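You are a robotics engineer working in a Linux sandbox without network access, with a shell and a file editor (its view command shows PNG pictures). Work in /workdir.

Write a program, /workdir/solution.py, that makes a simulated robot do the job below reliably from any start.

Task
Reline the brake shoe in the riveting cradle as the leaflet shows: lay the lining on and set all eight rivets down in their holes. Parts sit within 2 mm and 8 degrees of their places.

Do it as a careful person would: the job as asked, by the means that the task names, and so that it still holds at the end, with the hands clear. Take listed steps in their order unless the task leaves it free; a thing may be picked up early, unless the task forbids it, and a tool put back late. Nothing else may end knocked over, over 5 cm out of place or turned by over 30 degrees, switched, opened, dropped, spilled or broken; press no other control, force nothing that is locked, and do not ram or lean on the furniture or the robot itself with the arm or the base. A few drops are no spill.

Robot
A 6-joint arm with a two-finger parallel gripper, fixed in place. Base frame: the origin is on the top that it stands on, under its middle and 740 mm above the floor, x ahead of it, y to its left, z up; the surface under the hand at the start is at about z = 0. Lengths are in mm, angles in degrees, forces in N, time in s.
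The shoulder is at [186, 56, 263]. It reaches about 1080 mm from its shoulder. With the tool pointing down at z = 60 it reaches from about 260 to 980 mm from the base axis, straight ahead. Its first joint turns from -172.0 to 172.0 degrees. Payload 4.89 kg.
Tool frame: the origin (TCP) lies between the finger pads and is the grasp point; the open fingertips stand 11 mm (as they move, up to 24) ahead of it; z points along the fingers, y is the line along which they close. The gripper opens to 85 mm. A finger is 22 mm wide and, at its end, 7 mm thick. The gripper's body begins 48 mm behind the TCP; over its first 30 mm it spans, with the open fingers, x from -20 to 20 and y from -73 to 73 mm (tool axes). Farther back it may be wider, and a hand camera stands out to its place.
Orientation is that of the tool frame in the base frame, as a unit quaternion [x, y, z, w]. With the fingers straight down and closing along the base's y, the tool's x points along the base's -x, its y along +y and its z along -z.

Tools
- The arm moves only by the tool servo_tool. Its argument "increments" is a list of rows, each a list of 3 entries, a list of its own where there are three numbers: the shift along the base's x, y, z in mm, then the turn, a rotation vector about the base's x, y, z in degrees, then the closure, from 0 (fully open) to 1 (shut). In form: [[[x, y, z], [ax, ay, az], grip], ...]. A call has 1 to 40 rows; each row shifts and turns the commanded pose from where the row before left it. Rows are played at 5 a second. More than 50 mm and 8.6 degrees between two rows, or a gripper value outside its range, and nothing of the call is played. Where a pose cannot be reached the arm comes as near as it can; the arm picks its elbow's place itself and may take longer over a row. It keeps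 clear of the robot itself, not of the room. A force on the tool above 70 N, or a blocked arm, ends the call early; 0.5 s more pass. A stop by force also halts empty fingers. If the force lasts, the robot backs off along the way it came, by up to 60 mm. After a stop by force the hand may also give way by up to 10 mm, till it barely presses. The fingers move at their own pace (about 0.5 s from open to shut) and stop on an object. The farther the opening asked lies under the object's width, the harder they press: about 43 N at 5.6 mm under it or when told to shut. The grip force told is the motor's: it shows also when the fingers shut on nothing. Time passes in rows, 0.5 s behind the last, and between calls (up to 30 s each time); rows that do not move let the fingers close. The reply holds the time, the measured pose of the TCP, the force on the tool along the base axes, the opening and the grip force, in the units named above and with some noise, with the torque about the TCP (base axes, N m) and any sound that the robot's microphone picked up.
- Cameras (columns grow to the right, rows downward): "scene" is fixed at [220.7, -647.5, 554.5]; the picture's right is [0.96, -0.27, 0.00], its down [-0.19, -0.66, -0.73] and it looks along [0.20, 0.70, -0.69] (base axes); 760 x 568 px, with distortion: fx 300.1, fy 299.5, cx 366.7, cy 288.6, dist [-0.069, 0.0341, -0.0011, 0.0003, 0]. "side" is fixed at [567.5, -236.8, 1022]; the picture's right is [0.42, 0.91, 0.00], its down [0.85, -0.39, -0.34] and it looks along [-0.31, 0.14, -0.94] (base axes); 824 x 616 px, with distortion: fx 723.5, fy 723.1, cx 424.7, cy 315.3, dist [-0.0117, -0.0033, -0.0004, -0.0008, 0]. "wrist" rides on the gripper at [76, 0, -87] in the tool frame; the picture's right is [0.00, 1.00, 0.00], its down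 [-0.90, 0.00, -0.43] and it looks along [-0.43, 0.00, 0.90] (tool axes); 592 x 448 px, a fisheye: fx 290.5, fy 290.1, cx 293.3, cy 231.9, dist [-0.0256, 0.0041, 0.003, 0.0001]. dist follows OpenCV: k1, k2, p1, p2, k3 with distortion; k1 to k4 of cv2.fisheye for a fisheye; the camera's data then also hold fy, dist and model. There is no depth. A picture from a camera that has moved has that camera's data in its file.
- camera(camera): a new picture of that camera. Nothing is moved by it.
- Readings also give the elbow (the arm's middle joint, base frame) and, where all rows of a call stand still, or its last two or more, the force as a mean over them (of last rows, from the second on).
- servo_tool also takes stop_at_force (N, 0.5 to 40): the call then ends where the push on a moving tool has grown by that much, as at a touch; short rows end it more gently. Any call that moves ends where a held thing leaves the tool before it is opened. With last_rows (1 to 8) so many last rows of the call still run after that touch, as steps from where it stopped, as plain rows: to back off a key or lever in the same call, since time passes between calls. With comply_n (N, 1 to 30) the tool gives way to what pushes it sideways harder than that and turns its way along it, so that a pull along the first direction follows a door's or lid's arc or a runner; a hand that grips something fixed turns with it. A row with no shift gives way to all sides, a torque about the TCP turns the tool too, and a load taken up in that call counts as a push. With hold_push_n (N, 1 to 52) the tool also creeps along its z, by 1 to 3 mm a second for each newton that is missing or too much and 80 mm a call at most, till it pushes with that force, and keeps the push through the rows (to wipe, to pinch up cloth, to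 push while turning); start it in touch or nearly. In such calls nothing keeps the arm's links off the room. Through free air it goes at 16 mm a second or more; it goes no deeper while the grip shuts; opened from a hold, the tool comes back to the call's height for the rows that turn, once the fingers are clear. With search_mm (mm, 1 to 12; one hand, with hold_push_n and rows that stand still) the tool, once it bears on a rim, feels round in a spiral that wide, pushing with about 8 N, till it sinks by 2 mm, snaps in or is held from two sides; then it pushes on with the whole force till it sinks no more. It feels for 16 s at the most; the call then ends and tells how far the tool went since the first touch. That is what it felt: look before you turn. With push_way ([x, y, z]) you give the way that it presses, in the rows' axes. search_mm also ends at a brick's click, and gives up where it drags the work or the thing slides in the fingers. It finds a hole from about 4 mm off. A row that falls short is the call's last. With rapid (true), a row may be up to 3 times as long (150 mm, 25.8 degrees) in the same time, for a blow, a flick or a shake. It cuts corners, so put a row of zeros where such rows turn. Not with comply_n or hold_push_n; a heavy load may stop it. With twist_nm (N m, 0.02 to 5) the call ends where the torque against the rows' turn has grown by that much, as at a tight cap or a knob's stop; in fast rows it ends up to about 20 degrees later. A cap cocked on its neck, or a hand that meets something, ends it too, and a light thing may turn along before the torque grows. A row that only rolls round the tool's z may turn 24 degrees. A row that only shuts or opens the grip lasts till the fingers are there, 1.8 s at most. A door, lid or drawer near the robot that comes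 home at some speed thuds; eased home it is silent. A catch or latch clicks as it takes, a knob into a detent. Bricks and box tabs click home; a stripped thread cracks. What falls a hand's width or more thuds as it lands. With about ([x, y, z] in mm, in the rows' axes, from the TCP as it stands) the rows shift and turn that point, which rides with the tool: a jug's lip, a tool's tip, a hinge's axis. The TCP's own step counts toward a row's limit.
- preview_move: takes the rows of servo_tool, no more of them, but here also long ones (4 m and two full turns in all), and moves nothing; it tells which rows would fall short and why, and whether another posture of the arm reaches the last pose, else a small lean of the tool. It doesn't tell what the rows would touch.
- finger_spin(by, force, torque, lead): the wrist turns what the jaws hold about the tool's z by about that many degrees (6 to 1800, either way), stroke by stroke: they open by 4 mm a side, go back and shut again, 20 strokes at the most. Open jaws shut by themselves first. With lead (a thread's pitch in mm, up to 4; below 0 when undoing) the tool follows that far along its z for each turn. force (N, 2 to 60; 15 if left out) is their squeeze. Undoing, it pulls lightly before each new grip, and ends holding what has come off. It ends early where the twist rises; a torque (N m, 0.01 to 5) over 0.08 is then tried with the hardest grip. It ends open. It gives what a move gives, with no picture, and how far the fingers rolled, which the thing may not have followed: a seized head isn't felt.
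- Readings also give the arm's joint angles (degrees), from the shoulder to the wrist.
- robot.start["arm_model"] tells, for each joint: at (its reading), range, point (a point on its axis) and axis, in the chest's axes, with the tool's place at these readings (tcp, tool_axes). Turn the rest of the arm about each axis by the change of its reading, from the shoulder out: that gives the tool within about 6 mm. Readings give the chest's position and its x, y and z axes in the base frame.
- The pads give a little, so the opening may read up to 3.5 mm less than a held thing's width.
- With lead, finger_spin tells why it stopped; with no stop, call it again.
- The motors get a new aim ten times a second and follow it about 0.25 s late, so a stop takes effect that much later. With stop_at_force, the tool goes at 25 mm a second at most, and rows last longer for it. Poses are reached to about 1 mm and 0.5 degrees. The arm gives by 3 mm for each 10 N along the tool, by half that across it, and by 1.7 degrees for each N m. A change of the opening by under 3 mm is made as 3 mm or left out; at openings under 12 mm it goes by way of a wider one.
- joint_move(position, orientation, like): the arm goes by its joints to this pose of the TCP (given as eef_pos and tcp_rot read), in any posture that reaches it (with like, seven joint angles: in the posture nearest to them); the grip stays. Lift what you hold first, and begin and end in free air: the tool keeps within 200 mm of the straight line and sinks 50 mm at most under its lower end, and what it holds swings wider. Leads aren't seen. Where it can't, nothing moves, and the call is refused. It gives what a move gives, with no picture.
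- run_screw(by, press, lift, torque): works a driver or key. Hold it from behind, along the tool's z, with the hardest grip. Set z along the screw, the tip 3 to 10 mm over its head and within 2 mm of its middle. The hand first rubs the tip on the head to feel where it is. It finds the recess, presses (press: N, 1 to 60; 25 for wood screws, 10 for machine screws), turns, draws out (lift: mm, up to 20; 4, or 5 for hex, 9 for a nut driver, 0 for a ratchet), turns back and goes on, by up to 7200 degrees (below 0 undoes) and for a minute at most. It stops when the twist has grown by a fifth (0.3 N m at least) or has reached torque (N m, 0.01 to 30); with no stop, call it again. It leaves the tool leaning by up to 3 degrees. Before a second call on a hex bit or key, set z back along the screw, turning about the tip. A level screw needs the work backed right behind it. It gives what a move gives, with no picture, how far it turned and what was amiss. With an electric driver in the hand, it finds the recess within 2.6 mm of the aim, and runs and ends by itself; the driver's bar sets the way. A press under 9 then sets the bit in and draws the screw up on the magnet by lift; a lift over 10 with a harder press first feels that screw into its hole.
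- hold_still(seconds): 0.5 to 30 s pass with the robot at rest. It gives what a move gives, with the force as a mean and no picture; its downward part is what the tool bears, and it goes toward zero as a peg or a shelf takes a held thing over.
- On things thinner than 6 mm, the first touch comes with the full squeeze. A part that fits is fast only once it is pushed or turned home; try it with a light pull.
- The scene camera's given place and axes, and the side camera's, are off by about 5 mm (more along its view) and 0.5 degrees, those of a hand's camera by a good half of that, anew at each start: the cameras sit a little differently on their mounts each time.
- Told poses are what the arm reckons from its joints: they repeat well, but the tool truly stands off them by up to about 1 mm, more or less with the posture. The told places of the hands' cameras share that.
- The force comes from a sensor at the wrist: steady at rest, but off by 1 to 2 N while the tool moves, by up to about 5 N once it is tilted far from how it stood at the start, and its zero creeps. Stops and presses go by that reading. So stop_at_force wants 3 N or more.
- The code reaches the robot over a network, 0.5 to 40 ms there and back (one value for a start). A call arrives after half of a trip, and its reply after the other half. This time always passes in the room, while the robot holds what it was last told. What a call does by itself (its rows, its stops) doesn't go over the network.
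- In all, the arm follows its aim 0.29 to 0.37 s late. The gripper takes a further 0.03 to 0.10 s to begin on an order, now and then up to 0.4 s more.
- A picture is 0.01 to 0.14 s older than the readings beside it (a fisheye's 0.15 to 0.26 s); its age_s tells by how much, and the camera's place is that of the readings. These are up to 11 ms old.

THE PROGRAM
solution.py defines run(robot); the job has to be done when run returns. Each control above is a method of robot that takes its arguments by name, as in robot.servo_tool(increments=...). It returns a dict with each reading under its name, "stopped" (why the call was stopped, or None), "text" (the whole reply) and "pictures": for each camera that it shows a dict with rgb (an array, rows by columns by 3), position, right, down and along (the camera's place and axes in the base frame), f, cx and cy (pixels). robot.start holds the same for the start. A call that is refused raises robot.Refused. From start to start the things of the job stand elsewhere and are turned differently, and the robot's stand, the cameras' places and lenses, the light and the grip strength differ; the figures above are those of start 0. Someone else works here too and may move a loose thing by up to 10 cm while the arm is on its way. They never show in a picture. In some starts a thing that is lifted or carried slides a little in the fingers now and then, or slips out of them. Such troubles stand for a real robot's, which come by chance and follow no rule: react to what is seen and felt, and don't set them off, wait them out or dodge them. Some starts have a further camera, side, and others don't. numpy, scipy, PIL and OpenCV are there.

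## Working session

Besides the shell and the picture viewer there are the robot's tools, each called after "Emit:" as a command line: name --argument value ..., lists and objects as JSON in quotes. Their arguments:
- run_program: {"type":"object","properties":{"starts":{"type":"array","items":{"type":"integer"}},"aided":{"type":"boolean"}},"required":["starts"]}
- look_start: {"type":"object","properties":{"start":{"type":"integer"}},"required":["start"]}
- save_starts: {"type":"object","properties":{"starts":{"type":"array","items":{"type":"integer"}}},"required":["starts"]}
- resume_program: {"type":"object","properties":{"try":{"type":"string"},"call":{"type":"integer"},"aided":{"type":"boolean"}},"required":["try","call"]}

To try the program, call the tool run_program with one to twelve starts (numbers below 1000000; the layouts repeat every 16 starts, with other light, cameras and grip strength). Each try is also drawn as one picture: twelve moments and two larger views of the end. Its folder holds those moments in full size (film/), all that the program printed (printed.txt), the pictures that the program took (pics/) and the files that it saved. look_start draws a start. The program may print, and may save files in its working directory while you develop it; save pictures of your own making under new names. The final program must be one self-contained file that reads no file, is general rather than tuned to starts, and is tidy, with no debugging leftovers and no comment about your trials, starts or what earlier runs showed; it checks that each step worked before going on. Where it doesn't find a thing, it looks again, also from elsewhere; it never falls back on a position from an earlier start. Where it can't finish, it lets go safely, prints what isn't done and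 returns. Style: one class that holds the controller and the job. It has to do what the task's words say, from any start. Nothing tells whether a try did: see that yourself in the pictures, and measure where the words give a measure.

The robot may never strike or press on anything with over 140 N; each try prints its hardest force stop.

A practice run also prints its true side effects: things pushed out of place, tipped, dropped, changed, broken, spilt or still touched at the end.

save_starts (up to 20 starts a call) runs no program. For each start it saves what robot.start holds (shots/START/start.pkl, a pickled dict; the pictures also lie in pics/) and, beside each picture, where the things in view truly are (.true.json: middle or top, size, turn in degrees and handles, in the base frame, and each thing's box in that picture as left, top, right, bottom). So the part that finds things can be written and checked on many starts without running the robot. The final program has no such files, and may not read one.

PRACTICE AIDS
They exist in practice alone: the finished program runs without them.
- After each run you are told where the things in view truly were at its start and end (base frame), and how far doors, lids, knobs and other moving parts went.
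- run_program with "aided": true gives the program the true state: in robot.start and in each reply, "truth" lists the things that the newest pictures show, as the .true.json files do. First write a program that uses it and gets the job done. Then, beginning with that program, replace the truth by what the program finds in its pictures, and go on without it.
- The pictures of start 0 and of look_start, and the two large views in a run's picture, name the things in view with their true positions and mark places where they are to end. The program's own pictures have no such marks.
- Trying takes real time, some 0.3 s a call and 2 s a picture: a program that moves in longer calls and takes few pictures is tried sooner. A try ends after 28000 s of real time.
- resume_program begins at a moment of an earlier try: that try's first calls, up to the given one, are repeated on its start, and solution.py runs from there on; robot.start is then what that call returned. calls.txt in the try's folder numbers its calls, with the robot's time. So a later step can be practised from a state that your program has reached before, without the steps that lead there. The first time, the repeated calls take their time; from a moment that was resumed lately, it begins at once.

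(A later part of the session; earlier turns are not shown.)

```bash
cd /workdir && sed -n 1,520p solution.py
```

```text
"""Reline a brake shoe: lay the lining on the shoe, then set the four inner and four outer rivets.

Lengths are in mm, angles in degrees, forces in N. A pose is a 4 x 4 matrix in the base frame.
The frames of the cradle and the lining have x along the arch and their origin at its crown;
a rivet's frame has its origin on top of the head and z pointing away from the shank.
"""
from contextlib import suppress
from copy import copy
from dataclasses import dataclass
from functools import cache, partial
from itertools import cycle, pairwise, product

import cv2
import numpy as np
from scipy import ndimage
from scipy.spatial.transform import Rotation

# The parts.
SHOE_RADIUS, SHOE_CROWN, SHOE_HALF_WIDTH, SHOE_BORE = 165.0, 98.0, 29.0, 4.3
LINING_RADIUS, LINING_THICK, LINING_HALF_WIDTH, LINING_HALF_ARC = 176.0, 11.0, 28.0, 32.3
LINING_RISE, COUNTERBORE = 40.0, 8.4
HOLES = [(angle, side) for angle in (-9.0, 9.0, -27.1, 27.1) for side in (-15.8, 15.8)]
HEAD_RADIUS, HEAD_THICK, SHANK_RADIUS, RIVET_LENGTH = 8.0, 3.0, 4.0, 21.0
LYING_TILT, LYING_HEIGHT, SEAT_DEPTH = 77.5, 8.4, 4.4
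BOARD_TOP, RIVET_BOARD_HALF, LINING_BOARD_HALF = 12.0, (100.0, 100.0), (110.0, 100.0)
BUSH_RADIUS, BUSH_TOP = 13.0, 20.0
BUSHES = [(x, y) for x in (-69, -23, 23, 69) for y in (-41, 5)]
CRADLE_BASE = (125.0, 55.0, 15.0)
CHEEK, END_STOP = ((72.0, 108.0), (29.0, 39.0), 85.5), ((94.5, 108.0), 81.0)
LEAFLET_HALF, LEAFLET_LEAN = (210.0, 153.0), 30.0

# The robot.
FULL_OPENING, PAD_HALF_WIDTH = 85.0, 11.0
SHOULDER = np.array([60.0, 0.0, 263.0])
UPPER_ARM, FOREARM, ARM_OFFSET, WRIST_LINK, HAND_LENGTH = 425.0, 392.0, 134.0, 100.0, 242.0
JOINT_LOW = np.array([-165.0, -90.0, 10.0, -60.0, -157.0, -170.0])
JOINT_HIGH = np.array([165.0, 105.0, 157.5, 225.0, 157.0, 170.0])
WRIST_FLIP = np.array([[-8.0, 128.0, 120.0, 90.0], [8.0, 120.0, -52.0, -90.0]])
POST = np.array([-88.0, -170.0])
WRIST_RADIUS, UNKNOWN_HEIGHT = 72.0, 280.0
UP = np.array([0.0, 0.0, 1.0])

# The pictures.
LENS_RADIUS, EDGE_SLOPE = 305.0, 6.0
CLEAR_RIVET, FAIR_RIVET, DUBIOUS_RIVET, LEAST_RIVET = 0.75, 0.6, 0.45, 0.33
SEARCH_PLACES = [(60, 0), (-60, 0), *product((240, 400, 80, -80, -240, -400), (-105, 75))]
BEST_SIGHT = np.array([-0.2, 0.0, 0.98])

# The handling.
LINING_OPENING, PICK_OPENING, RELEASE_OPENING, SET_DEPTH = 74.0, 25.0, 22.0, 16.0
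CARRY_HEIGHT, GRAZE = 36.0, 5.0
LINING_WIDTHS, RIVET_WIDTHS = (52.0, 59.0), (2.0, 24.0)
LINING_PLAY = (4.0, 4.0, 3.0, 2.5, 2.0, 2.0)
PECKS = 1.7 * np.array([(0, 0), (1, 0), (-1, 0), (0, 1), (0, -1),
                        (1, 1), (-1, -1), (1, -1), (-1, 1)])


class Trouble(Exception):
    """A step could not be done."""


# ---------------------------------------------------------------- geometry

def shift(x=0.0, y=0.0, z=0.0):
    pose = np.eye(4)
    pose[:3, 3] = x, y, z
    return pose


def turn(x=0.0, y=0.0, z=0.0):
    """The pose that turns by this rotation vector."""
    pose = np.eye(4)
    pose[:3, :3] = cv2.Rodrigues(np.radians([x, y, z]))[0]
    return pose


def nudge(six):
    return shift(*six[:3]) @ turn(*six[3:6])


def inverse(pose):
    return np.linalg.inv(pose)


def carry(pose, points):
    """Points of a frame (or of several frames) in the frame's parent."""
    points = np.asarray(points, float)
    if pose.ndim == 2:
        return points @ pose[:3, :3].T + pose[:3, 3]
    return points @ pose[:, :3, :3].swapaxes(1, 2) + pose[:, None, :3, 3]


def unit(vectors):
    return vectors / (np.linalg.norm(vectors, axis=-1, keepdims=True) + 1e-12)


def heading(vector):
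    return float(np.degrees(np.arctan2(vector[1], vector[0])))


def wrap(angle, period=360.0):
    return (angle + period / 2) % period - period / 2


def difference(start, end):
    """The shift and the rotation vector, in the parent's axes, from one pose to another."""
    spin = Rotation.from_matrix(end[:3, :3] @ start[:3, :3].T).as_rotvec(degrees=True)
    return end[:3, 3] - start[:3, 3], spin


def between(start, end, step=10.0, step_angle=4.0):
    """Poses on the straight way from start to end, without start."""
    move, spin = difference(start, end)
    count = int(max(1, np.ceil(np.linalg.norm(move) / step),
                    np.ceil(np.linalg.norm(spin) / step_angle)))
    part = np.arange(1, count + 1)[:, None] / count
    poses = np.tile(start, (count, 1, 1))
    poses[:, :3, :3] = Rotation.from_rotvec(part * spin, degrees=True).as_matrix() @ start[:3, :3]
    poses[:, :3, 3] += part * move
    return poses


def hand_pose(point, yaw, lean=0.0):
    """Fingers down; the camera stands out towards -x at yaw 0, and a lean raises it."""
    return shift(*point) @ turn(z=yaw) @ turn(y=180.0 + lean)


def on_arch(radius, angle, side=0.0):
    """The frame on an arch's surface at this angle from its crown, z pointing outward."""
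    return shift(z=-radius) @ turn(y=angle) @ shift(y=side, z=radius)


def solid(pose, half, rounding=0.0):
    """An obstacle: a box, its upright edges pushed out and rounded by so much."""
    return inverse(pose), np.array(half, float), rounding


def solid_distance(points, obstacle):
    to_local, half, rounding = obstacle
    over = np.abs(carry(to_local, points)) - half
    flat = (np.hypot(np.maximum(over[..., 0], 0), np.maximum(over[..., 1], 0))
            + np.minimum(over[..., :2].max(-1), 0) - rounding)
    return (np.hypot(np.maximum(flat, 0), np.maximum(over[..., 2], 0))
            + np.minimum(np.maximum(flat, over[..., 2]), 0))


# ---------------------------------------------------------------- the arm's build

def fingertip(opening):
    """How far the fingertips stand ahead of the TCP."""
    return float(np.sqrt(57.5 ** 2 - (opening / 2 - 5.6) ** 2) - 33.0)


def hand_spheres(opening):
    """Fingers, links, body and camera as spheres (x, y, z, radius) in the tool frame."""
    gap, tip = opening / 2, fingertip(opening)
    half = [(x, y, z, 0) for x in (-11, 0, 11) for y in (gap, gap + 7.5) for z in (tip, tip - 10)]
    half += [(x, gap + 13, tip - back, 1) for x in (-9, 9) for back in (13, 25, 37)]
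    links = ((gap + 8, tip - 45), (gap + 26, tip - 51), (gap / 2 + 42, tip / 2 - 60),
             (58, -68), (50, -85))
    half += [(x, y, z, 10) for x in (-10, 10) for y, z in links]
    half += [(-46, 12, z, 11) for z in (-89, -112)]
    middle = [(0, 0, -70, 24), (52, 0, -105, 14), (83, 0, -100, 32), (0, 0, -242, 55)]
    middle += [(0, 0, z, 43) for z in (-95, -125, -160, -200)]
    return np.array(half + [(x, -y, z, r) for x, y, z, r in half] + middle, float)


def arm_axes(first_joint):
    """The direction in which the arm reaches out, and its shoulder's axis."""
    cos, sin = np.cos(first_joint), np.sin(first_joint)
    return np.stack([cos, sin, 0 * cos], -1), np.stack([-sin, cos, 0 * cos], -1)


def joints_of(poses, flipped):
    """Joint angles for these tool poses; a flipped wrist lets the hand come nearer the robot."""
    side = -1 if flipped else 1
    along = poses[:, :3, 2]
    wrist = poses[:, :3, 3] - HAND_LENGTH * along - SHOULDER
    reach = np.maximum(np.hypot(wrist[:, 0], wrist[:, 1]), ARM_OFFSET)
    first = np.arctan2(wrist[:, 1], wrist[:, 0]) - np.arcsin(ARM_OFFSET / reach)
    outward, axis = arm_axes(first)
    link = side * unit(np.cross(along, axis))
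    end = wrist - WRIST_LINK * link
    out, height = (end * outward).sum(1), end[:, 2]
    elbow = np.arccos(np.clip((out ** 2 + height ** 2 - UPPER_ARM ** 2 - FOREARM ** 2)
                              / (2 * UPPER_ARM * FOREARM), -1, 1))
    second = np.arctan2(out, height) - np.arctan2(FOREARM * np.sin(elbow),
                                                  UPPER_ARM + FOREARM * np.cos(elbow))
    fourth = second + elbow + np.arctan2(link[:, 2], (link * outward).sum(1))
    fourth = (fourth + np.pi / 2) % (2 * np.pi) - np.pi / 2
    fifth = side * np.arccos(np.clip((along * axis).sum(1), -1, 1))
    sixth = np.arctan2((poses[:, :3, 1] * link).sum(1), -(poses[:, :3, 0] * link).sum(1))
    return np.degrees(np.stack([first, second, elbow, fourth, fifth, sixth], 1))


def arm_of(joints):
    """Tool poses, and the places of the elbow and wrist housings, for these joint angles."""
    first, second, elbow, fourth, fifth, sixth = np.radians(joints).T[..., None]
    outward, axis = arm_axes(first[:, 0])
    knee = SHOULDER + UPPER_ARM * (np.sin(second) * outward + np.cos(second) * UP)
    end = knee + FOREARM * (np.sin(second + elbow) * outward + np.cos(second + elbow) * UP)
    pitch = fourth - second - elbow
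    link = np.cos(pitch) * outward + np.sin(pitch) * UP
    along = np.cos(fifth) * axis + np.sin(fifth) * np.cross(axis, link)
    across = np.cross(link, along)
    poses = np.tile(np.eye(4), (len(joints), 1, 1))
    poses[:, :3, 0] = np.sin(sixth) * across - np.cos(sixth) * link
    poses[:, :3, 1] = np.cos(sixth) * across + np.sin(sixth) * link
    poses[:, :3, 2] = along
    poses[:, :3, 3] = end + ARM_OFFSET * axis + WRIST_LINK * link + HAND_LENGTH * along
    elbows = np.stack([knee + offset * axis for offset in (0, 70, 140)], 1)
    wrists = np.stack([end + offset * axis for offset in (0, 67, 134)], 1)
    return poses, elbows, wrists, axis


def body_room(joints, spheres):
    """For each posture, the room (in mm, roughly) left to the joints' ends and the robot's body."""
    poses, elbows, _, axis = arm_of(joints)
    points = carry(poses, spheres[:, :3])
    offset = points - SHOULDER
    along = (offset * axis[:, None]).sum(-1)
    radial = np.linalg.norm(offset - along[..., None] * axis[:, None], axis=-1)
    housing = np.hypot(np.maximum(along - 205, 0), np.maximum(radial - 62, 0)) - 27
    column = np.hypot(offset[..., 0], offset[..., 1]) - 88
    plate = solid_distance(points, solid(shift(10, -40, 85), (140, 170, 15))) - 5
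    bulk = np.where(spheres[:, 3] > 20, spheres[:, 3] - 12, spheres[:, 3])
    hand = np.minimum(np.minimum(housing, column) - bulk, plate - spheres[:, 3]).min(1)
    post = np.linalg.norm(elbows[..., :2] - POST, axis=-1).min(1) - 110
    ends = 5 * np.minimum(joints - JOINT_LOW, JOINT_HIGH - joints).min(1)
    return np.minimum(np.minimum(hand, post), ends)


def sweep(start, end, fineness=1):
    """Postures on the joints' straight way from start to end, none too far for a row."""
    steps = [difference(*pair) for pair in pairwise(arm_of(np.linspace(start, end, 11))[0])]
    need = max(max(np.linalg.norm(move) / 38, np.linalg.norm(spin) / 7.2) for move, spin in steps)
    return np.linspace(start, end, int(10 * need * fineness) + 2)[1:]


def perches(joints):
    """A posture itself, and postures above it through which the arm can leave or approach it."""
    pose, flipped = arm_of(joints[None])[0][0], joints[4] < 0
    way = unit(pose[:2, 3] - SHOULDER[:2])
    raised = [shift(*out * way, up) @ pose for up, out in ((45, 0), (90, 0), (90, 30))]
    upright = [hand_pose((*(SHOULDER[:2] + reach * way), height), 0.0) for height, reach in (
        (110, 330), (170, 300), (210, 330), (260, 330), (200, 380), (330, 350), (380, 420))]
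    postures = joints_of(np.array(raised + upright), flipped)
    postures[len(raised):, 5] = joints[5]
    reared = [joints - (0, angle, 0, 0, 0, 0) for angle in (10, 20)]
    return [tuple(posture) for posture in (joints, *postures, *reared)]


# ---------------------------------------------------------------- pictures

def camera_pose(picture):
    """Where the camera is said to be: x to the right, y down and z along its view."""
    pose = shift(*picture["position"])
    axes = np.array([picture["right"], picture["down"], picture["along"]], float).T
    pose[:3, :3] = Rotation.from_matrix(axes).as_matrix()
    return pose


class View:
    """A picture of the hand's fisheye camera, with the hand's pose and the camera's mount."""

    def __init__(self, picture, hand, mount, opening):
        self.hand, self.mount, self.opening = hand, mount, opening
        self.focal = np.array([picture["f"], picture["fy"]])
        self.centre = np.array([picture["cx"], picture["cy"]])
        self.bend = np.r_[picture["dist"][3::-1], 1.0]
        rgb = picture["rgb"].astype(np.float32)
        self.colour = cv2.GaussianBlur(np.sqrt(255 * rgb), (0, 0), 0.7)
        dx, dy = np.gradient(self.colour, axis=(1, 0))
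        self.tensor = np.stack([(a * b).sum(2) for a, b in ((dx, dx), (dx, dy), (dy, dy))], 2)
        red, green, blue = np.log(cv2.GaussianBlur(rgb, (0, 0), 0.9) + 6).transpose(2, 0, 1)
        self.layers = {"blue": blue, "green": green, "red": red - green, "yellow": green - blue,
                       "paper": 3 * blue - 2 * red, "wood": red - blue + green / 2,
                       "brass": self.brass(red, green, blue)}
        bright = (green > 5.35) | (green - blue > 0.7)
        self.layers["shine"] = np.maximum(self.layers["brass"], bright)
        self.lens = self.lens_mask(rgb.shape[:2])
        self.remount(mount)

    def remount(self, mount):
        self.mount = mount
        self.free = self.lens * (1 - self.hand_mask(self.lens.shape))

    @property
    def camera(self):
        return self.hand @ self.mount

    def project(self, points):
        local = carry(inverse(self.camera), points)
        radius = np.hypot(local[..., 0], local[..., 1]) + 1e-9
        angle = np.minimum(np.arctan2(radius, local[..., 2]), 1.5)
        bent = angle * np.polyval(self.bend, angle ** 2)
        return local[..., :2] * (bent / radius)[..., None] * self.focal + self.centre

    def brass(self, red, green, blue):
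        """From 0 to 1 on spots that are yellower than the wood around and not brown, or glare."""
        def ground(layer):
            return cv2.medianBlur(np.clip(layer * 200, 0, 255).astype(np.uint8), size) / 200
        size = 2 * int(3 * HEAD_RADIUS * self.focal[0] / max(self.camera[2, 3] - 20, 130)) + 1
        yellow = green - blue
        gold = (yellow - np.maximum(ground(yellow), 0.22) - 0.04) / 0.2
        gold = np.minimum(gold, (0.6 * yellow - 0.04 - (red - green)) / 0.08)
        glare = np.minimum((blue - 4.4 - ground(blue - 4.4)) / 0.25, (0.28 - yellow) / 0.1)
        glare = 0.7 * np.minimum(glare, 1) * (green > 5.35) * (ground(yellow) > 0.12)
        brass = np.clip(np.maximum(gold, glare), 0, 1).astype(np.float32)
        return cv2.morphologyEx(brass, cv2.MORPH_CLOSE, np.ones((3, 3)))

    def dark_spots(self):
        """High on spots that are darker than their surroundings and as large as a counterbore."""
        disc = cv2.getStructuringElement(cv2.MORPH_ELLIPSE, (31, 31))
        spots = np.tanh(cv2.morphologyEx(self.layers["green"], cv2.MORPH_BLACKHAT, disc) / 0.3)
        near, far = (cv2.GaussianBlur(spots, (0, 0), blur) for blur in (4, 10))
        return (near - far) * self.free

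    def lens_mask(self, shape):
        rows, columns = np.indices(shape)
        mask = np.hypot(columns - self.centre[0], rows - self.centre[1]) < LENS_RADIUS
        mask[:3], mask[-3:], mask[:, :3], mask[:, -3:] = False, False, False, False
        return mask.astype(np.float32)

    def hand_mask(self, shape):
        mask = np.zeros(shape, np.float32)
        gap, tip = self.opening / 2, fingertip(self.opening)
        for side in (-1, 1):
            pad = [(x, gap + y, tip - z) for x in (-11, 11) for y in (-0.5, 8) for z in (0, 39)]
            back = [(x, gap + y, tip - z) for x in (-9, 9) for y in (0, 14) for z in (12, 39)]
            links = [(x, y, z) for x in (-20, 20) for y, z in (
                (gap, tip - 39), (gap + 30, tip - 42), (gap / 2 + 54, tip / 2 - 58), (8, -55))]
            body = [(x, y, z) for x in (-20, 24) for y in (0, 70) for z in (-48, -75)]
            for part in (pad, back, links, body):
                pixels = self.project(carry(self.hand, np.array(part) * (1, side, 1)))
                cv2.fillConvexPoly(mask, cv2.convexHull(pixels.round().astype(np.int32)), 1)
        return cv2.dilate(mask, np.ones((5, 5)))

    @staticmethod
    def sample(image, pixels):
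        """The image's values at pixels given in any shape; zero outside it."""
        count, depth = pixels.size // 2, image.shape[2:]
        table = np.zeros((count // 256 + 1, 256, 2), np.float32)
        table.reshape(-1)[:pixels.size] = pixels.ravel()
        values = cv2.remap(image, table, None, cv2.INTER_LINEAR)
        return values.reshape(-1, *depth)[:count].reshape(pixels.shape[:-1] + depth)

    def sees(self, points):
        return self.sample(self.free, self.project(points)) > 0.5


# ---------------------------------------------------------------- outlines and their fitting
# An outline is a function of the eye's place that gives the visible edges' points and directions.

def curve(points, facing):
    """Edge elements (point, direction, normal of the face that they bound) along a polyline."""
    points = np.asarray(points, float)
    middles, ways = (points[1:] + points[:-1]) / 2, unit(points[1:] - points[:-1])
    return np.stack([middles, ways, np.broadcast_to(facing, middles.shape)], 1)


def segment(start, end, facing=UP, step=4.0):
    count = int(max(2, np.linalg.norm(np.subtract(end, start)) / step))
    return curve(np.linspace(start, end, count + 1), facing)


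def ring(radius, height=0.0, count=24):
    angles = np.linspace(0, 2 * np.pi, count + 1)
    return np.stack([radius * np.cos(angles), radius * np.sin(angles), 0 * angles + height], 1)


def mirrored(curves):
    """The curves and their mirror images in x and in y."""
    elements = np.concatenate(curves)
    return [elements * (x, y, 1) for x in (-1, 1) for y in (-1, 1)]


def rigid_outline(curves, slant=0.3):
    points, ways, facing = np.concatenate(curves).swapaxes(0, 1)

    def outline(eye):
        shown = (unit(eye - points) * facing).sum(1) > slant
        return points[shown], ways[shown]
    return outline


def edge_pixels(view, outline, poses):
    """For poses that lie close together: the edges' pixels and their normals there."""
    points, ways = outline(carry(inverse(poses[0]), view.camera[:3, 3]))
    pixels = view.project(carry(poses, points))
    along = unit(view.project(carry(poses, points + 0.2 * ways)) - pixels)
    return pixels, along[..., ::-1] * (1, -1)


def edge_strength(view, pixels, normals):
    """How clearly the picture has an edge of this direction there, from 0 to 1."""
    xx, xy, yy = np.moveaxis(view.sample(view.tensor, pixels), -1, 0)
    across = xx * normals[..., 0] ** 2 + yy * normals[..., 1] ** 2 + 2 * xy * normals.prod(-1)
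    excess = np.sqrt(np.abs(across)) - np.sqrt(np.abs(xx + yy - across))
    return np.tanh(np.maximum(excess, 0) / EDGE_SLOPE)


def nearest_edges(view, pixels, normals, reach):
    """The way to the best edge along each normal, and that edge's slope."""
    steps = np.arange(-reach - 1, reach + 1.1, 0.5)
    profile = view.sample(view.colour, pixels[:, None] + normals[:, None] * steps[:, None])
    slope = np.linalg.norm(profile[:, 2:] - profile[:, :-2], axis=2)
    before, here, after, steps = slope[:, :-2], slope[:, 1:-1], slope[:, 2:], steps[2:-2]
    peaks = here * ((here >= before) & (here > after))
    best = np.arange(len(pixels)), (np.sqrt(peaks) * np.exp(-(steps / reach) ** 2)).argmax(1)
    fine = (before - after)[best] / np.minimum((before - 2 * here + after)[best], -1e-6)
    return steps[best[1]] + 0.25 * np.clip(fine, -1, 1), peaks[best]


def evidence(sights, poses):
    """For poses that lie close together: how much of their outlines the views show as edges."""
    total = np.zeros(len(poses))
    for view, outline in sights:
        pixels, normals = edge_pixels(view, outline, poses)
        total += (edge_strength(view, pixels, normals) * view.sample(view.free, pixels)).sum(1)
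    return total


def best_nudge(sights, pose, spans, step):
    """The pose whose outlines match best, on a grid of shifts along and turns about its axes."""
    axes = [step * np.array(sorted(range(-int(span / step), int(span / step) + 1), key=abs))
            for span in spans]
    turns = [turn(*spin) for spin in product(*axes[3:])]
    poses = np.array([pose @ shift(*move) @ spin for move in product(*axes[:3]) for spin in turns])
    return poses[evidence(sights, poses).argmax()]


def fit(sights, pose, spread, reaches=(4, 3, 2, 1.5, 1.5)):
    """Move a model till its outlines lie on the edges of the views; sights pairs the two.

    spread tells how far the pose may be off along and about its own axes. Gives the pose and
    the share of the visible outline that lies on an edge.
    """
    spread = np.array(spread, float)
    change, support = np.zeros(6), 0.0
    for reach in reaches if sights else ():
        poses = np.array([pose @ nudge(spread * change + 0.01 * step)
                          for step in np.vstack([np.zeros(6), np.eye(6)])])
        slopes, offsets, strengths = [], [], []
        for view, outline in sights:
            pixels, normals = edge_pixels(view, outline, poses)
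            shown = view.sample(view.free, pixels[0]) > 0.5
            pixels, normals = pixels[:, shown], normals[0, shown]
            slopes.append(((pixels[1:] - pixels[0]) * normals).sum(2).T * spread / 0.01)
            offset, strength = nearest_edges(view, pixels[0], normals, reach)
            offsets.append(offset)
            strengths.append(np.tanh(strength / EDGE_SLOPE))
        slopes, offsets, strengths = map(np.concatenate, (slopes, offsets, strengths))
        if len(offsets) < 8:
            return pose, 0.0
        step = np.zeros(6)
        for _ in range(6):
            weights = strengths / (1 + ((slopes @ step - offsets) / (reach / 3)) ** 2)
            weighted = slopes.T * weights
            step = np.linalg.solve(weighted @ slopes + np.eye(6), weighted @ offsets - change)
        change += step
        support = float(np.mean(strengths * (np.abs(slopes @ step - offsets) < 0.8)))
    return pose @ nudge(spread * change), support


def top_down(views, layer, grid, height):
    """A layer of the views as seen from above on a level plane; NaN where none sees it."""
    points = np.dstack([grid, np.full(grid.shape[:2], height)])
    total, weights = np.zeros((2, *grid.shape[:2]))
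    for view in views:
        pixels = view.project(points)
        steepness = unit(view.camera[:3, 3] - points)[..., 2]
        weight = (view.sample(view.free, pixels) > 0.99) * steepness ** 6
        total += weight * view.sample(view.layers[layer], pixels)
        weights += weight
    return total / np.where(weights > 0.01, weights, np.nan)


def border(curves, gap):
    """Pairs of places to the left and to the right of curves that lie flat."""
    points, ways, _ = np.concatenate(curves).swapaxes(0, 1)
    left = gap * np.cross(UP, ways)
    return np.stack([points + left, points - left], 1)[..., :2]


def rectangle(half_length, half_width, height=0.0, step=4.0):
    corners = [(x * half_length, y * half_width, height)
               for x, y in ((1, 1), (-1, 1), (-1, -1), (1, -1), (1, 1))]
    return [segment(start, end, UP, step) for start, end in zip(corners, corners[1:])]


def locate(views, pattern, centre, reach, period=180, taken=(), cell=4.0):
    """Search the bench for a pattern; gives its level pose and how well it matches, up to 1.

    Each part of a pattern is (layer, height, pairs of places, by how much the first is higher).
    Places near the taken poses are passed over.
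    """
    margin = int(max(np.linalg.norm(part[2], axis=-1).max() for part in pattern) / cell) + 2
    inner = int(reach / cell)
    steps = cell * np.arange(-inner - margin, inner + margin + 1)
    grid = np.dstack(np.meshgrid(steps, steps, indexing="ij")) + centre[:2]
    maps = [(top_down(views, layer, grid, height) / contrast).astype(np.float32)
            for layer, height, _, contrast in pattern]
    size, best = 2 * inner + 1, (np.eye(4), -1.0)
    places = grid[margin:-margin, margin:-margin]
    vacant = np.prod([np.linalg.norm(places - pose[:2, 3], axis=2) > 150 for pose in taken], 0)
    for yaw in range(0, period, 3):
        scores = []
        for image, (_, _, pairs, _) in zip(maps, pattern):
            cells = (pairs @ turn(z=yaw)[:2, :2].T / cell).round().astype(int) + margin
            total = np.zeros((size, size), np.float32)
            for (a, b), (c, d) in cells:
                contrast = image[a:a + size, b:b + size] - image[c:c + size, d:d + size]
                total += cv2.patchNaNs(np.clip(contrast, -1, 1), 0)
            scores.append(total / len(cells))
        score = np.mean(scores, 0) * vacant
        row, column = np.unravel_index(score.argmax(), score.shape)
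        if score[row, column] > best[1]:
            best = shift(*places[row, column]) @ turn(z=yaw), score[row, column]
    return best
```

```bash
cd /workdir && sed -n 520,985p solution.py
```

```text
    return best


# ---------------------------------------------------------------- what the things look like

def arch_curves(radius, bore, half_width, half_arc):
    """The rims of the eight holes and the two long edges of an arch."""
    curves = []
    for angle, side in HOLES:
        rim, place = ring(bore), on_arch(radius, angle, side)
        rim[:, 2] = -rim[:, 0] ** 2 / (2 * radius)
        curves.append(curve(carry(place, rim), place[:3, 2]))
    for side in (-half_width, half_width):
        places = np.array([on_arch(radius, angle, side)
                           for angle in np.linspace(-half_arc, half_arc, 33)])
        curves.append(curve(places[:, :3, 3], places[1:, :3, 2]))
    return curves


def lining_outline():
    curves = arch_curves(LINING_RADIUS, COUNTERBORE, LINING_HALF_WIDTH, LINING_HALF_ARC)
    for angle in (-LINING_HALF_ARC, LINING_HALF_ARC):
        ends = [on_arch(LINING_RADIUS, angle, side * LINING_HALF_WIDTH) for side in (-1, 1)]
        curves.append(segment(ends[0][:3, 3], ends[1][:3, 3], ends[0][:3, 2]))
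    return rigid_outline(curves, 0.45)


def cradle_outline():
    """The tops of the cradle's guides, and the bare shoe."""
    (start, end), (inner, outer), top = CHEEK
    cheek, stop = top - SHOE_CROWN, END_STOP[1] - SHOE_CROWN
    curves = mirrored([segment((start, outer, cheek), (end, outer, cheek), step=2),
                       segment((end, 0, stop), (end, inner, stop), step=2)])
    return rigid_outline(curves + arch_curves(SHOE_RADIUS, SHOE_BORE, SHOE_HALF_WIDTH, 24), 0.45)


def pad_outline(opening):
    """The finger pads in the tool frame: their grey flanks and the far edges of their faces."""
    flank = [(11, 1.6, -2.7), (11, 6.9, -2.7), (11, 6.9, -37), (11, 1.6, -37), (11, 1.6, -2.7)]
    edges = [*zip(flank, flank[1:]), ((-10.3, 0, -5), (-10.3, 0, -33)), ((-7, 0, 0), (7, 0, 0))]
    tip = np.array([0, opening / 2, fingertip(opening)])
    curves = [segment(tip + start, tip + end, step=1.5) for start, end in edges]
    return rigid_outline(curves + [elements * (1, -1, 1) for elements in curves], -2)


def rivet_outline(eye):
    """A rivet's silhouette; its rounded edges make it look a little slimmer than it is."""
    pieces = []
    for radius, height, outward in ((7.7, -0.5, 1), (7.6, -2.2, -1), (3.7, -20.2, -1)):
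        elements = curve(ring(radius, height, int(4 * radius)), UP)
        wall_seen = elements[:, 0, :2] @ eye[:2] > radius ** 2
        pieces.append(elements[wall_seen != (outward * (eye[2] - height) > 0)])
    across = 3.7 * unit(np.cross(UP, eye))
    pieces += [segment(way - 3 * UP, way - 20 * UP, step=1.5) for way in (across, -across)]
    head, shank = np.concatenate(pieces[:2]), np.concatenate(pieces[2:])
    sight = unit(eye - shank[:, 0])
    for height in (0, -HEAD_THICK):
        passing = shank[:, 0] + sight * ((height - shank[:, 0, 2]) / (sight[:, 2] + 1e-9))[:, None]
        clear = np.hypot(passing[:, 0], passing[:, 1]) > HEAD_RADIUS
        shank, sight = shank[clear], sight[clear]
    return tuple(np.concatenate([head, shank]).swapaxes(0, 1)[:2])


def cradle_pattern():
    """A grey shoe between green guides, on a green base that stands on wood."""
    guides = [[(x * 75, y), (x * 102, y)] for x in (-1, 1) for y in (-20, -7, 7, 20)]
    guides += [[(x * along, y * 15), (x * along, y * 34)]
               for x in (-1, 1) for y in (-1, 1) for along in (78, 88)]
    base = border(rectangle(*CRADLE_BASE[:2], step=25), 7)[:, ::-1]
    return [("red", 84, np.array(guides, float), 0.15), ("red", CRADLE_BASE[2], base, 0.25)]


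def lining_pattern():
    """A grey strip on wood."""
    return [("wood", 42, border(rectangle(92, LINING_HALF_WIDTH, step=16), 10)[:, ::-1], 0.2)]


def board_pattern(half, bushes=()):
    """A pale board on the darker bench, with its brown bushes."""
    pattern = [("blue", BOARD_TOP, border(rectangle(*half, step=20), 6), 0.25)]
    if bushes:
        pairs = [[(x + 19 * a, y + 19 * b), (x + 6 * a, y + 6 * b)]
                 for x, y in bushes for a, b in ((1, 1), (-1, -1))]
        pattern.append(("blue", BUSH_TOP, np.array(pairs, float), 0.15))
    return pattern


def leaflet_pattern():
    """The white sheet's foot on the bench; the leaflet leans back towards +y."""
    half = LEAFLET_HALF[0]
    foot = [segment(start, end, step=step) for start, end, step in (
        ((-half, 24, 0), (-half, 4, 0), 4), ((-half, 0, 0), (half, 0, 0), 20),
        ((half, 4, 0), (half, 24, 0), 4))]
    return [("paper", 8, border(foot, 7), 0.8)]


def lining_guesses(views, cradle, cell=5.0, margin=18):
    """The poses, level or leaning, at which the lining's holes fall best on dark spots."""
    frame = cradle @ shift(z=-SHOE_CROWN)
    steps = [np.arange(low - margin * cell, high + margin * cell, cell)
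             for low, high in ((-430, 430), (-200, 160), (30, 135))]
    grid = carry(frame, np.stack(np.meshgrid(*steps, indexing="ij"), -1))
    dark = sum(view.sample(view.dark_spots(), view.project(grid)) for view in views)
    places = grid[margin:-margin, margin:-margin, margin:-margin]
    holes = [carry(on_arch(LINING_RADIUS, *hole), (0, 0, -3)) for hole in HOLES]
    (x, y, z), found = places.shape[:3], []
    for yaw, pitch, roll in product(range(-90, 90, 5), range(-54, 55, 6), (0, -20, 20)):
        pose = turn(z=yaw) @ turn(y=pitch) @ turn(x=roll)
        cells = (carry(pose, holes) / cell).round().astype(int) + margin
        total = sum(dark[a:a + x, b:b + y, c:c + z] for a, b, c in cells)
        pose = frame @ pose
        pose[:3, 3] = places[np.unravel_index(total.argmax(), total.shape)]
        found.append((total.max(), pose))
    return [pose for _, pose in sorted(found, key=lambda result: -result[0])[:30]]


def loose_lining(views, cradle):
    """The pose of the lining, wherever it rests face up, and the support for it."""
    sights = [(view, lining_outline()) for view in views]

    def best_of(guesses):
        fits = [fit(sights, guess, (4, 4, 4, 8, 4, 4), (7, 6, 5, 4, 3, 2, 1.5))
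                for guess in guesses]
        return max(fits, key=lambda result: result[1] * evidence(sights, result[0][None])[0])

    level = locate(views, lining_pattern(), cradle[:3, 3], 480)[0]
    level = level @ shift(z=LINING_RISE + BOARD_TOP / 2)
    near = [(view, lining_outline()) for view in best_views(views, level[:3, 3], 2) or views]
    level = best_nudge(near, level, (10, 8, 12, 0, 0, 2), 2.0)
    lining, support = fit(near, level, (3, 3, 3, 2, 3, 3))
    if support > 0.6:
        return lining, support
    lining = best_of(lining_guesses(views, cradle))[0]
    return best_of([lining @ on_arch(LINING_RADIUS, rows * 2 * HOLES[2][0]) for rows in (0, 1, -1)])


def arch_solids(crown, radius):
    """An arch as a row of boxes, one of them flat on each pair of holes."""
    return [solid(crown @ on_arch(radius, angle) @ shift(z=-20), (15, SHOE_HALF_WIDTH, 20))
            for angle in np.linspace(HOLES[4][0], HOLES[6][0], 7)]


def upright_solid(pose, x_range, y_range, top, rounding=0.0):
    """A box that stands on the bench, placed in the level frame of a pose."""
    low, high = np.array([x_range, y_range, (0, top)], float).T
    floor = shift(*pose[:2, 3]) @ turn(z=heading(pose[:3, 0]))
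    return solid(floor @ shift(*(low + high) / 2), np.abs(high - low) / 2, rounding)


def cradle_solids(cradle):
    length, width, top = CRADLE_BASE
    solids = [upright_solid(cradle, (-length, length), (-width, width), top),
              upright_solid(cradle, (-95, 95), (-SHOE_HALF_WIDTH, SHOE_HALF_WIDTH), 65)]
    for end in (-1, 1):
        solids.append(upright_solid(cradle, np.multiply(end, END_STOP[0]), (-30, 30), END_STOP[1]))
        solids += [upright_solid(cradle, np.multiply(end, CHEEK[0]), np.multiply(side, CHEEK[1]),
                                 CHEEK[2]) for side in (-1, 1)]
    return solids + arch_solids(cradle, SHOE_RADIUS)


def board_solids(board, half, bushes=()):
    return ([upright_solid(board, (-half[0], half[0]), (-half[1], half[1]), BOARD_TOP)]
            + [upright_solid(board, (x, x), (y, y), BUSH_TOP, BUSH_RADIUS) for x, y in bushes])


def leaflet_solids(leaflet):
    """The leaning sheet with a margin that grows upward, and the unseen room behind it."""
    width, length = LEAFLET_HALF
    sheet = leaflet @ turn(x=2.5 - LEAFLET_LEAN) @ shift(y=60, z=length)
    return [solid(sheet, (width, 60, length), 3),
            upright_solid(leaflet, (-900, 900), (220, 600), 1500)]


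def rivet_solids(pose):
    return [solid(pose @ shift(z=-HEAD_THICK / 2), (0, 0, HEAD_THICK / 2), HEAD_RADIUS),
            solid(pose @ shift(z=-RIVET_LENGTH / 2), (0, 0, RIVET_LENGTH / 2), SHANK_RADIUS)]


@dataclass(eq=False)
class Rivet:
    """A loose rivet: its pose, how clearly it was seen, and how often the hand missed it."""
    pose: np.ndarray
    score: float
    sure: bool = False
    misses: int = 0


def grid_of(pose, reach, cell):
    """The pose shifted over a level grid, the unshifted one first."""
    steps = sorted(np.arange(-reach, reach + cell / 2, cell), key=abs)
    poses = np.tile(pose, (len(steps) ** 2, 1, 1))
    poses[:, :2, 3] += list(product(steps, steps))
    return poses


def rivet_match(views, poses, layer="brass"):
    """How well the views show a rivet's silhouette with brass inside it, for each pose.

    The layer "shine" also takes anything white for brass; it serves where a rivet is expected.
    """
    inside = np.vstack([ring(4.5, -1, 6)[1:], [(0, 0, -1), (0, 0, -8), (0, 0, -13)]])
    edges, brass = [], []
    for view in views:
        pixels, normals = edge_pixels(view, rivet_outline, poses)
        strength = edge_strength(view, pixels, normals) * view.sample(view.free, pixels)
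        edges.append(strength.mean(1))
        brass.append(view.sample(view.layers[layer], view.project(carry(poses, inside))).mean(1))
    return np.mean(edges, 0) * np.sqrt((np.mean(brass, 0) + np.max(brass, 0)) / 2)


def best_views(views, point, count=4):
    """The views that see a point most steeply and closely."""
    def remoteness(view):
        way = view.camera[:3, 3] - point
        return np.linalg.norm(way) / unit(way)[2] ** 2
    around = point + ring(10, count=4)
    return sorted((view for view in views if view.sees(around).all()), key=remoteness)[:count]


def rivet_near(views, point, grounds, reach=7.5):
    """The rivet that rests near a point at one of these heights, and how well it matches."""
    views = best_views(views, point)
    if not views:
        return None, 0.0
    standing, upside_down = shift(z=RIVET_LENGTH), turn(x=180)
    lying = [turn(z=yaw) @ shift(8, 0, LYING_HEIGHT) @ turn(y=LYING_TILT)
             for yaw in range(0, 360, 20)]
    results = []
    for rests in ([standing], [upside_down], lying):
        best, best_score = None, -1.0
        for rest, ground in product(rests, grounds):
            poses = grid_of(shift(*point[:2], ground) @ rest, reach, 1.5)
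            scores = rivet_match(views, poses)
            if scores.max() > best_score:
                best, best_score = poses[scores.argmax()], scores.max()
        best = settle_rivet(views, best)
        results.append((best, rivet_match(views, best[None])[0]))
        if results[-1][1] > CLEAR_RIVET:
            break
    return max(results, key=lambda result: result[1])


def fit_rivet(views, pose, axes, spread):
    """Fit a rivet that may be off by the spread along and about the axes of another frame."""
    frame = axes.copy()
    frame[:3, 3] = carry(pose, (0, 0, -HEAD_THICK / 2))
    rest = inverse(frame) @ pose

    def outline(eye):
        points, ways = rivet_outline(carry(inverse(rest), eye))
        return carry(rest, points), ways @ rest[:3, :3].T
    return fit([(view, outline) for view in views], frame, spread, (3, 2, 1.5))[0] @ rest


def settle_rivet(views, pose):
    """Fit a rivet that rests on something level."""
    return fit_rivet(views, pose, np.eye(4), (2, 2, 0, 0, 0, 0 if abs(pose[2, 2]) > 0.9 else 8))


def rivet_anyhow(views, point):
    """The rivet whose bulk is at a point, whichever way it leans, and how well it matches."""
    moves, found = np.array(list(product((0, -2, 2, -4, 4), repeat=3))), []
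    for slant in range(0, 181, 20):
        for yaw in np.linspace(0, 360, 1 + int(17 * np.sin(np.radians(slant))), endpoint=False):
            poses = np.tile(turn(z=yaw) @ turn(y=slant) @ shift(z=5), (len(moves), 1, 1))
            poses[:, :3, 3] += point + moves
            scores = rivet_match(views, poses)
            found.append((scores.max(), poses[scores.argmax()]))
    poses = [fit_rivet(views, pose, pose, (2, 2, 2, 10, 10, 0))
             for _, pose in sorted(found, key=lambda result: -result[0])[:6]]
    return max(((pose, rivet_match(views, pose[None])[0]) for pose in poses),
               key=lambda result: result[1])


def brass_spots(views, centre, reach, cell=2.0):
    """Places on the bench where the views show a spot of brass."""
    steps = np.arange(-reach, reach, cell)
    grid = np.dstack(np.meshgrid(steps, steps, indexing="ij")) + centre[:2]
    spots = np.zeros(grid.shape[:2])
    for height in (LYING_HEIGHT, RIVET_LENGTH, BOARD_TOP + RIVET_LENGTH):
        brass = np.nan_to_num(top_down(views, "brass", grid, height))
        spot = ndimage.gaussian_filter(brass, 3 / cell) - ndimage.gaussian_filter(brass, 10 / cell)
        np.maximum(spots, spot, out=spots)
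    peaks = (spots > 0.17) & (spots == ndimage.maximum_filter(spots, int(14 / cell)))
    return [np.r_[place, BOARD_TOP] for place in grid[peaks]]


def brass_bulks(views, centre, reach, cell=2.5):
    """Points in the room at which at least two of the views show brass."""
    steps = np.arange(-reach, reach, cell)
    grid = np.stack(np.meshgrid(centre[0] + steps, centre[1] + steps, np.arange(0, 135, cell)), -1)
    brass = []
    for view in views:
        pixels = view.project(grid)
        brass.append(view.sample(view.layers["brass"], pixels) * view.sample(view.free, pixels))
    brass = np.sort(brass, 0)
    bulk = ndimage.gaussian_filter((brass[-2] + brass[-3:].min(0)) / 2, 3 / cell)
    peaks = (bulk > 0.3) & (bulk == ndimage.maximum_filter(bulk, int(14 / cell)))
    return grid[peaks][np.argsort(-bulk[peaks])]


def without_rivet(views, pose):
    """Copies of the views in which the brass of this rivet is wiped out."""
    views = [copy(view) for view in views]
    for view in views:
        view.layers = {"brass": view.layers["brass"].copy()}
        hull = cv2.convexHull(edge_pixels(view, rivet_outline, pose[None])[0][0].astype(np.int32))
        cv2.fillConvexPoly(view.layers["brass"], hull, 0)
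        cv2.polylines(view.layers["brass"], [hull], True, 0, 3)
    return views


def sift_rivets(views, found):
    """The true ones of these (pose, score), the clearest first; no brass serves two of them."""
    rivets = []
    for pose, _ in sorted(found, key=lambda result: -result[1]):
        seeing = [] if pose is None else best_views(views, pose[:3, 3])
        score = rivet_match(seeing, pose[None])[0] if seeing else 0.0
        if score > LEAST_RIVET:
            rivets.append(Rivet(pose, score))
            views = without_rivet(views, pose)
    return rivets


def held_rivet(view, expected):
    """The pose in the tool frame of a rivet between the pads, and how well it matches.

    A view can't tell a slide along its line of sight, so only slides across that are tried.
    """
    head = carry(expected, (0, 0, -HEAD_THICK / 2))
    across = unit(np.cross((0, 1, 0), head - view.mount[:3, 3]) + (1, 0, 0))
    slides = sorted(np.arange(-10, 10.1, 0.5), key=abs)
    best, best_score = None, -1.0
    for tilt, roll in product((0, -6, 6, -12, 12, -20, 20, -30, 30), (0, -5, 5, -10, 10)):
        rest = shift(*head) @ turn(roll, tilt) @ shift(*-head) @ expected
        poses = view.hand @ np.array([shift(*slide * across) @ rest for slide in slides])
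        unlikeliness = np.abs(slides) / 100 + np.hypot(tilt, roll) / 300
        scores = rivet_match([view], poses, "shine") - unlikeliness
        if scores.max() > best_score:
            best, best_score = poses[scores.argmax()], scores.max()
    axes = view.hand @ turn(y=-np.degrees(np.arcsin(across[2])))
    best = fit_rivet([view], best, axes, (1, 0.3, 0, 2, 3, 2))
    return inverse(view.hand) @ best, rivet_match([view], best[None], "shine")[0]


def hole_shows(view, hole):
    """What a slanting view shows in a hole: "seated", "empty" or "other"; None if it can't tell.

    A seated head lies below the lining's face, so that the hole's far wall shows beyond it.
    """
    eye = carry(inverse(hole), view.camera[:3, 3])
    slant = np.hypot(*eye[:2]) / max(eye[2], 1)
    if not 0.33 < slant < 1.2 or np.linalg.norm(eye) > 280:
        return None
    sunk, far = np.array([SEAT_DEPTH * slant, 0, 0]), slice(8, 17)
    zones = (ring(3.5, 0, 8) + sunk / 2, ring(HEAD_RADIUS - 2)[far] + sunk,
             ring(HEAD_RADIUS + 0.1)[far] + sunk / 2, ring(COUNTERBORE + 2.3))
    pixels = [view.project(carry(hole @ turn(z=heading(eye)), zone)) for zone in zones]
    shown = [view.sample(view.free, zone) > 0.5 for zone in pixels]
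    if np.mean(np.concatenate(shown[:3])) < 0.85 or shown[3].mean() < 0.5:
        return None
    colour = np.dstack([view.layers["yellow"], view.layers["green"]])
    middle, edge, wall, around = (view.sample(colour, zone[ok]) for zone, ok in zip(
        pixels, (shown[0], shown[1] & shown[2], shown[1] & shown[2], shown[3])))
    plain = np.median(around, 0)
    glare = np.clip(plain[1] + 0.1, 5.4, 5.52)
    head = np.mean((middle[:, 0] > plain[0] + 0.3) | (middle[:, 1] > glare))
    sunken = np.mean((wall < edge - 0.17).any(1))
    beside = np.mean((around[:, 0] > plain[0] + 0.3) | (around[:, 1] > max(plain[1] + 0.15, 5.38)))
    if beside > 0.1:
        return "other"
    return "seated" if head > 0.85 and sunken > 0.5 else "empty" if head < 0.6 else "other"


# ---------------------------------------------------------------- ways to hold the parts

@dataclass
class Held:
    """A part in the hand: its pose in the tool frame, its width, and the tries left with it."""
    pose: np.ndarray
    width: float
    tries: int = 2

    def is_rivet(self):
        return self.width < LINING_HALF_WIDTH

    def spheres(self):
        if self.is_rivet():
            return np.c_[carry(self.pose, [(0, 0, -17), (0, 0, -2)]), (6, 8)]
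        return np.array([[*carry(self.pose @ on_arch(LINING_RADIUS, angle, side), (0, 0, -6)), 10]
                         for angle in range(-30, 31, 6) for side in (-20, 20)])


def rivet_hold(tilt):
    """A rivet in the tool frame, held by its head and tilted so much about the closing line.

    The head sits near the pads' leading edge or corner, so that most of the shank sticks out.
    """
    slope = max(abs(np.tan(np.radians(tilt))), 1e-3)
    from_tip, from_edge = min(3.3 + slope / 2, 4.3), min(3.3 + 0.5 / slope, PAD_HALF_WIDTH)
    across = -np.sign(tilt) * (PAD_HALF_WIDTH - from_edge)
    return (shift(across, 0, fingertip(2 * HEAD_RADIUS) - from_tip) @ turn(y=180.0 - tilt)
            @ shift(z=HEAD_THICK / 2))


def rivet_holds(tilt):
    """The ways to take a rivet that leans so much by its head, as its poses in the tool frame."""
    if tilt < 25:
        return [rivet_hold(angle) for angle in (0, 10, -10, 20, -20, 30)]
    holds = [rivet_hold(tilt + lean) for lean in (-30, -20, -10, -4, 0, 6)]
    return holds + [turn(z=180) @ hold for hold in holds]


def pinches(rivet):
    """All ways in which the pads meet a rivet from opposite sides: poses, openings and costs.

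    Lengthwise, a pad has to reach past the middle of the shank's end, or it rides up the shank.
    """
    def contact(points, among, side):
        reach = np.where(among, side * points[..., 1], -99)
        touching = reach > reach.max(1, keepdims=True) - 0.6
        return (points * touching[..., None]).sum(1) / touching.sum(1, keepdims=True), touching

    shank = [ring(SHANK_RADIUS, -depth, 12) for depth in range(6, 22, 3)]
    skin = np.vstack([ring(HEAD_RADIUS, -depth) for depth in (0, HEAD_THICK)] + shank)
    leans = [(np.eye(4), 3)] + [(turn(*spin), 15) for lean in (12, 24, 36, 48)
                                for spin in ring(lean, 0, 12)[1:]]
    turns = np.array([turn(z=heading(rivet[:3, 2])) @ lean @ hand_pose((0, 0, 0), yaw)
                      for lean, step in leans for yaw in range(0, 360, step)])
    grasps, openings, costs = [], [], []
    for along, across, depth in product((-1.5, -10, -16), (0, -4, 4, -7, 7), (3.3, 4.5, 6)):
        tips = shift(*carry(rivet, (0, 0, along))) @ turns @ shift(across, 0, depth)
        points = carry(inverse(tips), carry(rivet, skin))
        margin = np.minimum(PAD_HALF_WIDTH - np.abs(points[..., 0]), -points[..., 2])
        (left, on_left), (right, on_right) = (contact(points, margin > 0, side) for side in (1, -1))
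        high, low = (contact(points, margin > -1.5, side)[0][:, 1] for side in (1, -1))
        cover = np.minimum((margin * on_left).max(1), (margin * on_right).max(1))
        skew = np.degrees(np.arccos(np.clip(unit(left - right)[:, 1], -1, 1)))
        tips[:, :3, 3] += tips[:, :3, 1] * (high + low)[:, None] / 2
        rides_up = (high - low > 18) & (margin[:, -len(shank[-1]):].mean(1) < 0.5)
        good = (cover > 1) & (skew < 35) & ~rides_up
        grasps.append(tips[good] @ shift(z=-fingertip(2 * HEAD_RADIUS)))
        openings.append(3 * np.ceil(np.maximum(high - low + 5, 14)[good] / 3))
        costs.append((skew / 4 + 5 * np.maximum(3 - cover, 0))[good])
    return map(np.concatenate, (grasps, openings, costs))


def lining_hold(tilt, angle, spin):
    """The lining in the tool frame, held across its arch with the fingertips clear of the shoe."""
    reach = LINING_THICK - 2 - PAD_HALF_WIDTH * abs(np.sin(np.radians(tilt)))
    return (shift(z=fingertip(2 * LINING_HALF_WIDTH)) @ turn(y=180.0 - tilt) @ shift(z=reach)
            @ inverse(on_arch(LINING_RADIUS, angle)) @ turn(z=spin))


def lean_of(poses):
    """How far the tool is from pointing straight down."""
    return np.degrees(np.arccos(np.clip(-poses[..., 2, 2], -1, 1)))


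# ---------------------------------------------------------------- the job

class Reliner:
    """The controller, what it knows of the bench, and the job."""

    def __init__(self, robot):
        self.robot = robot
```

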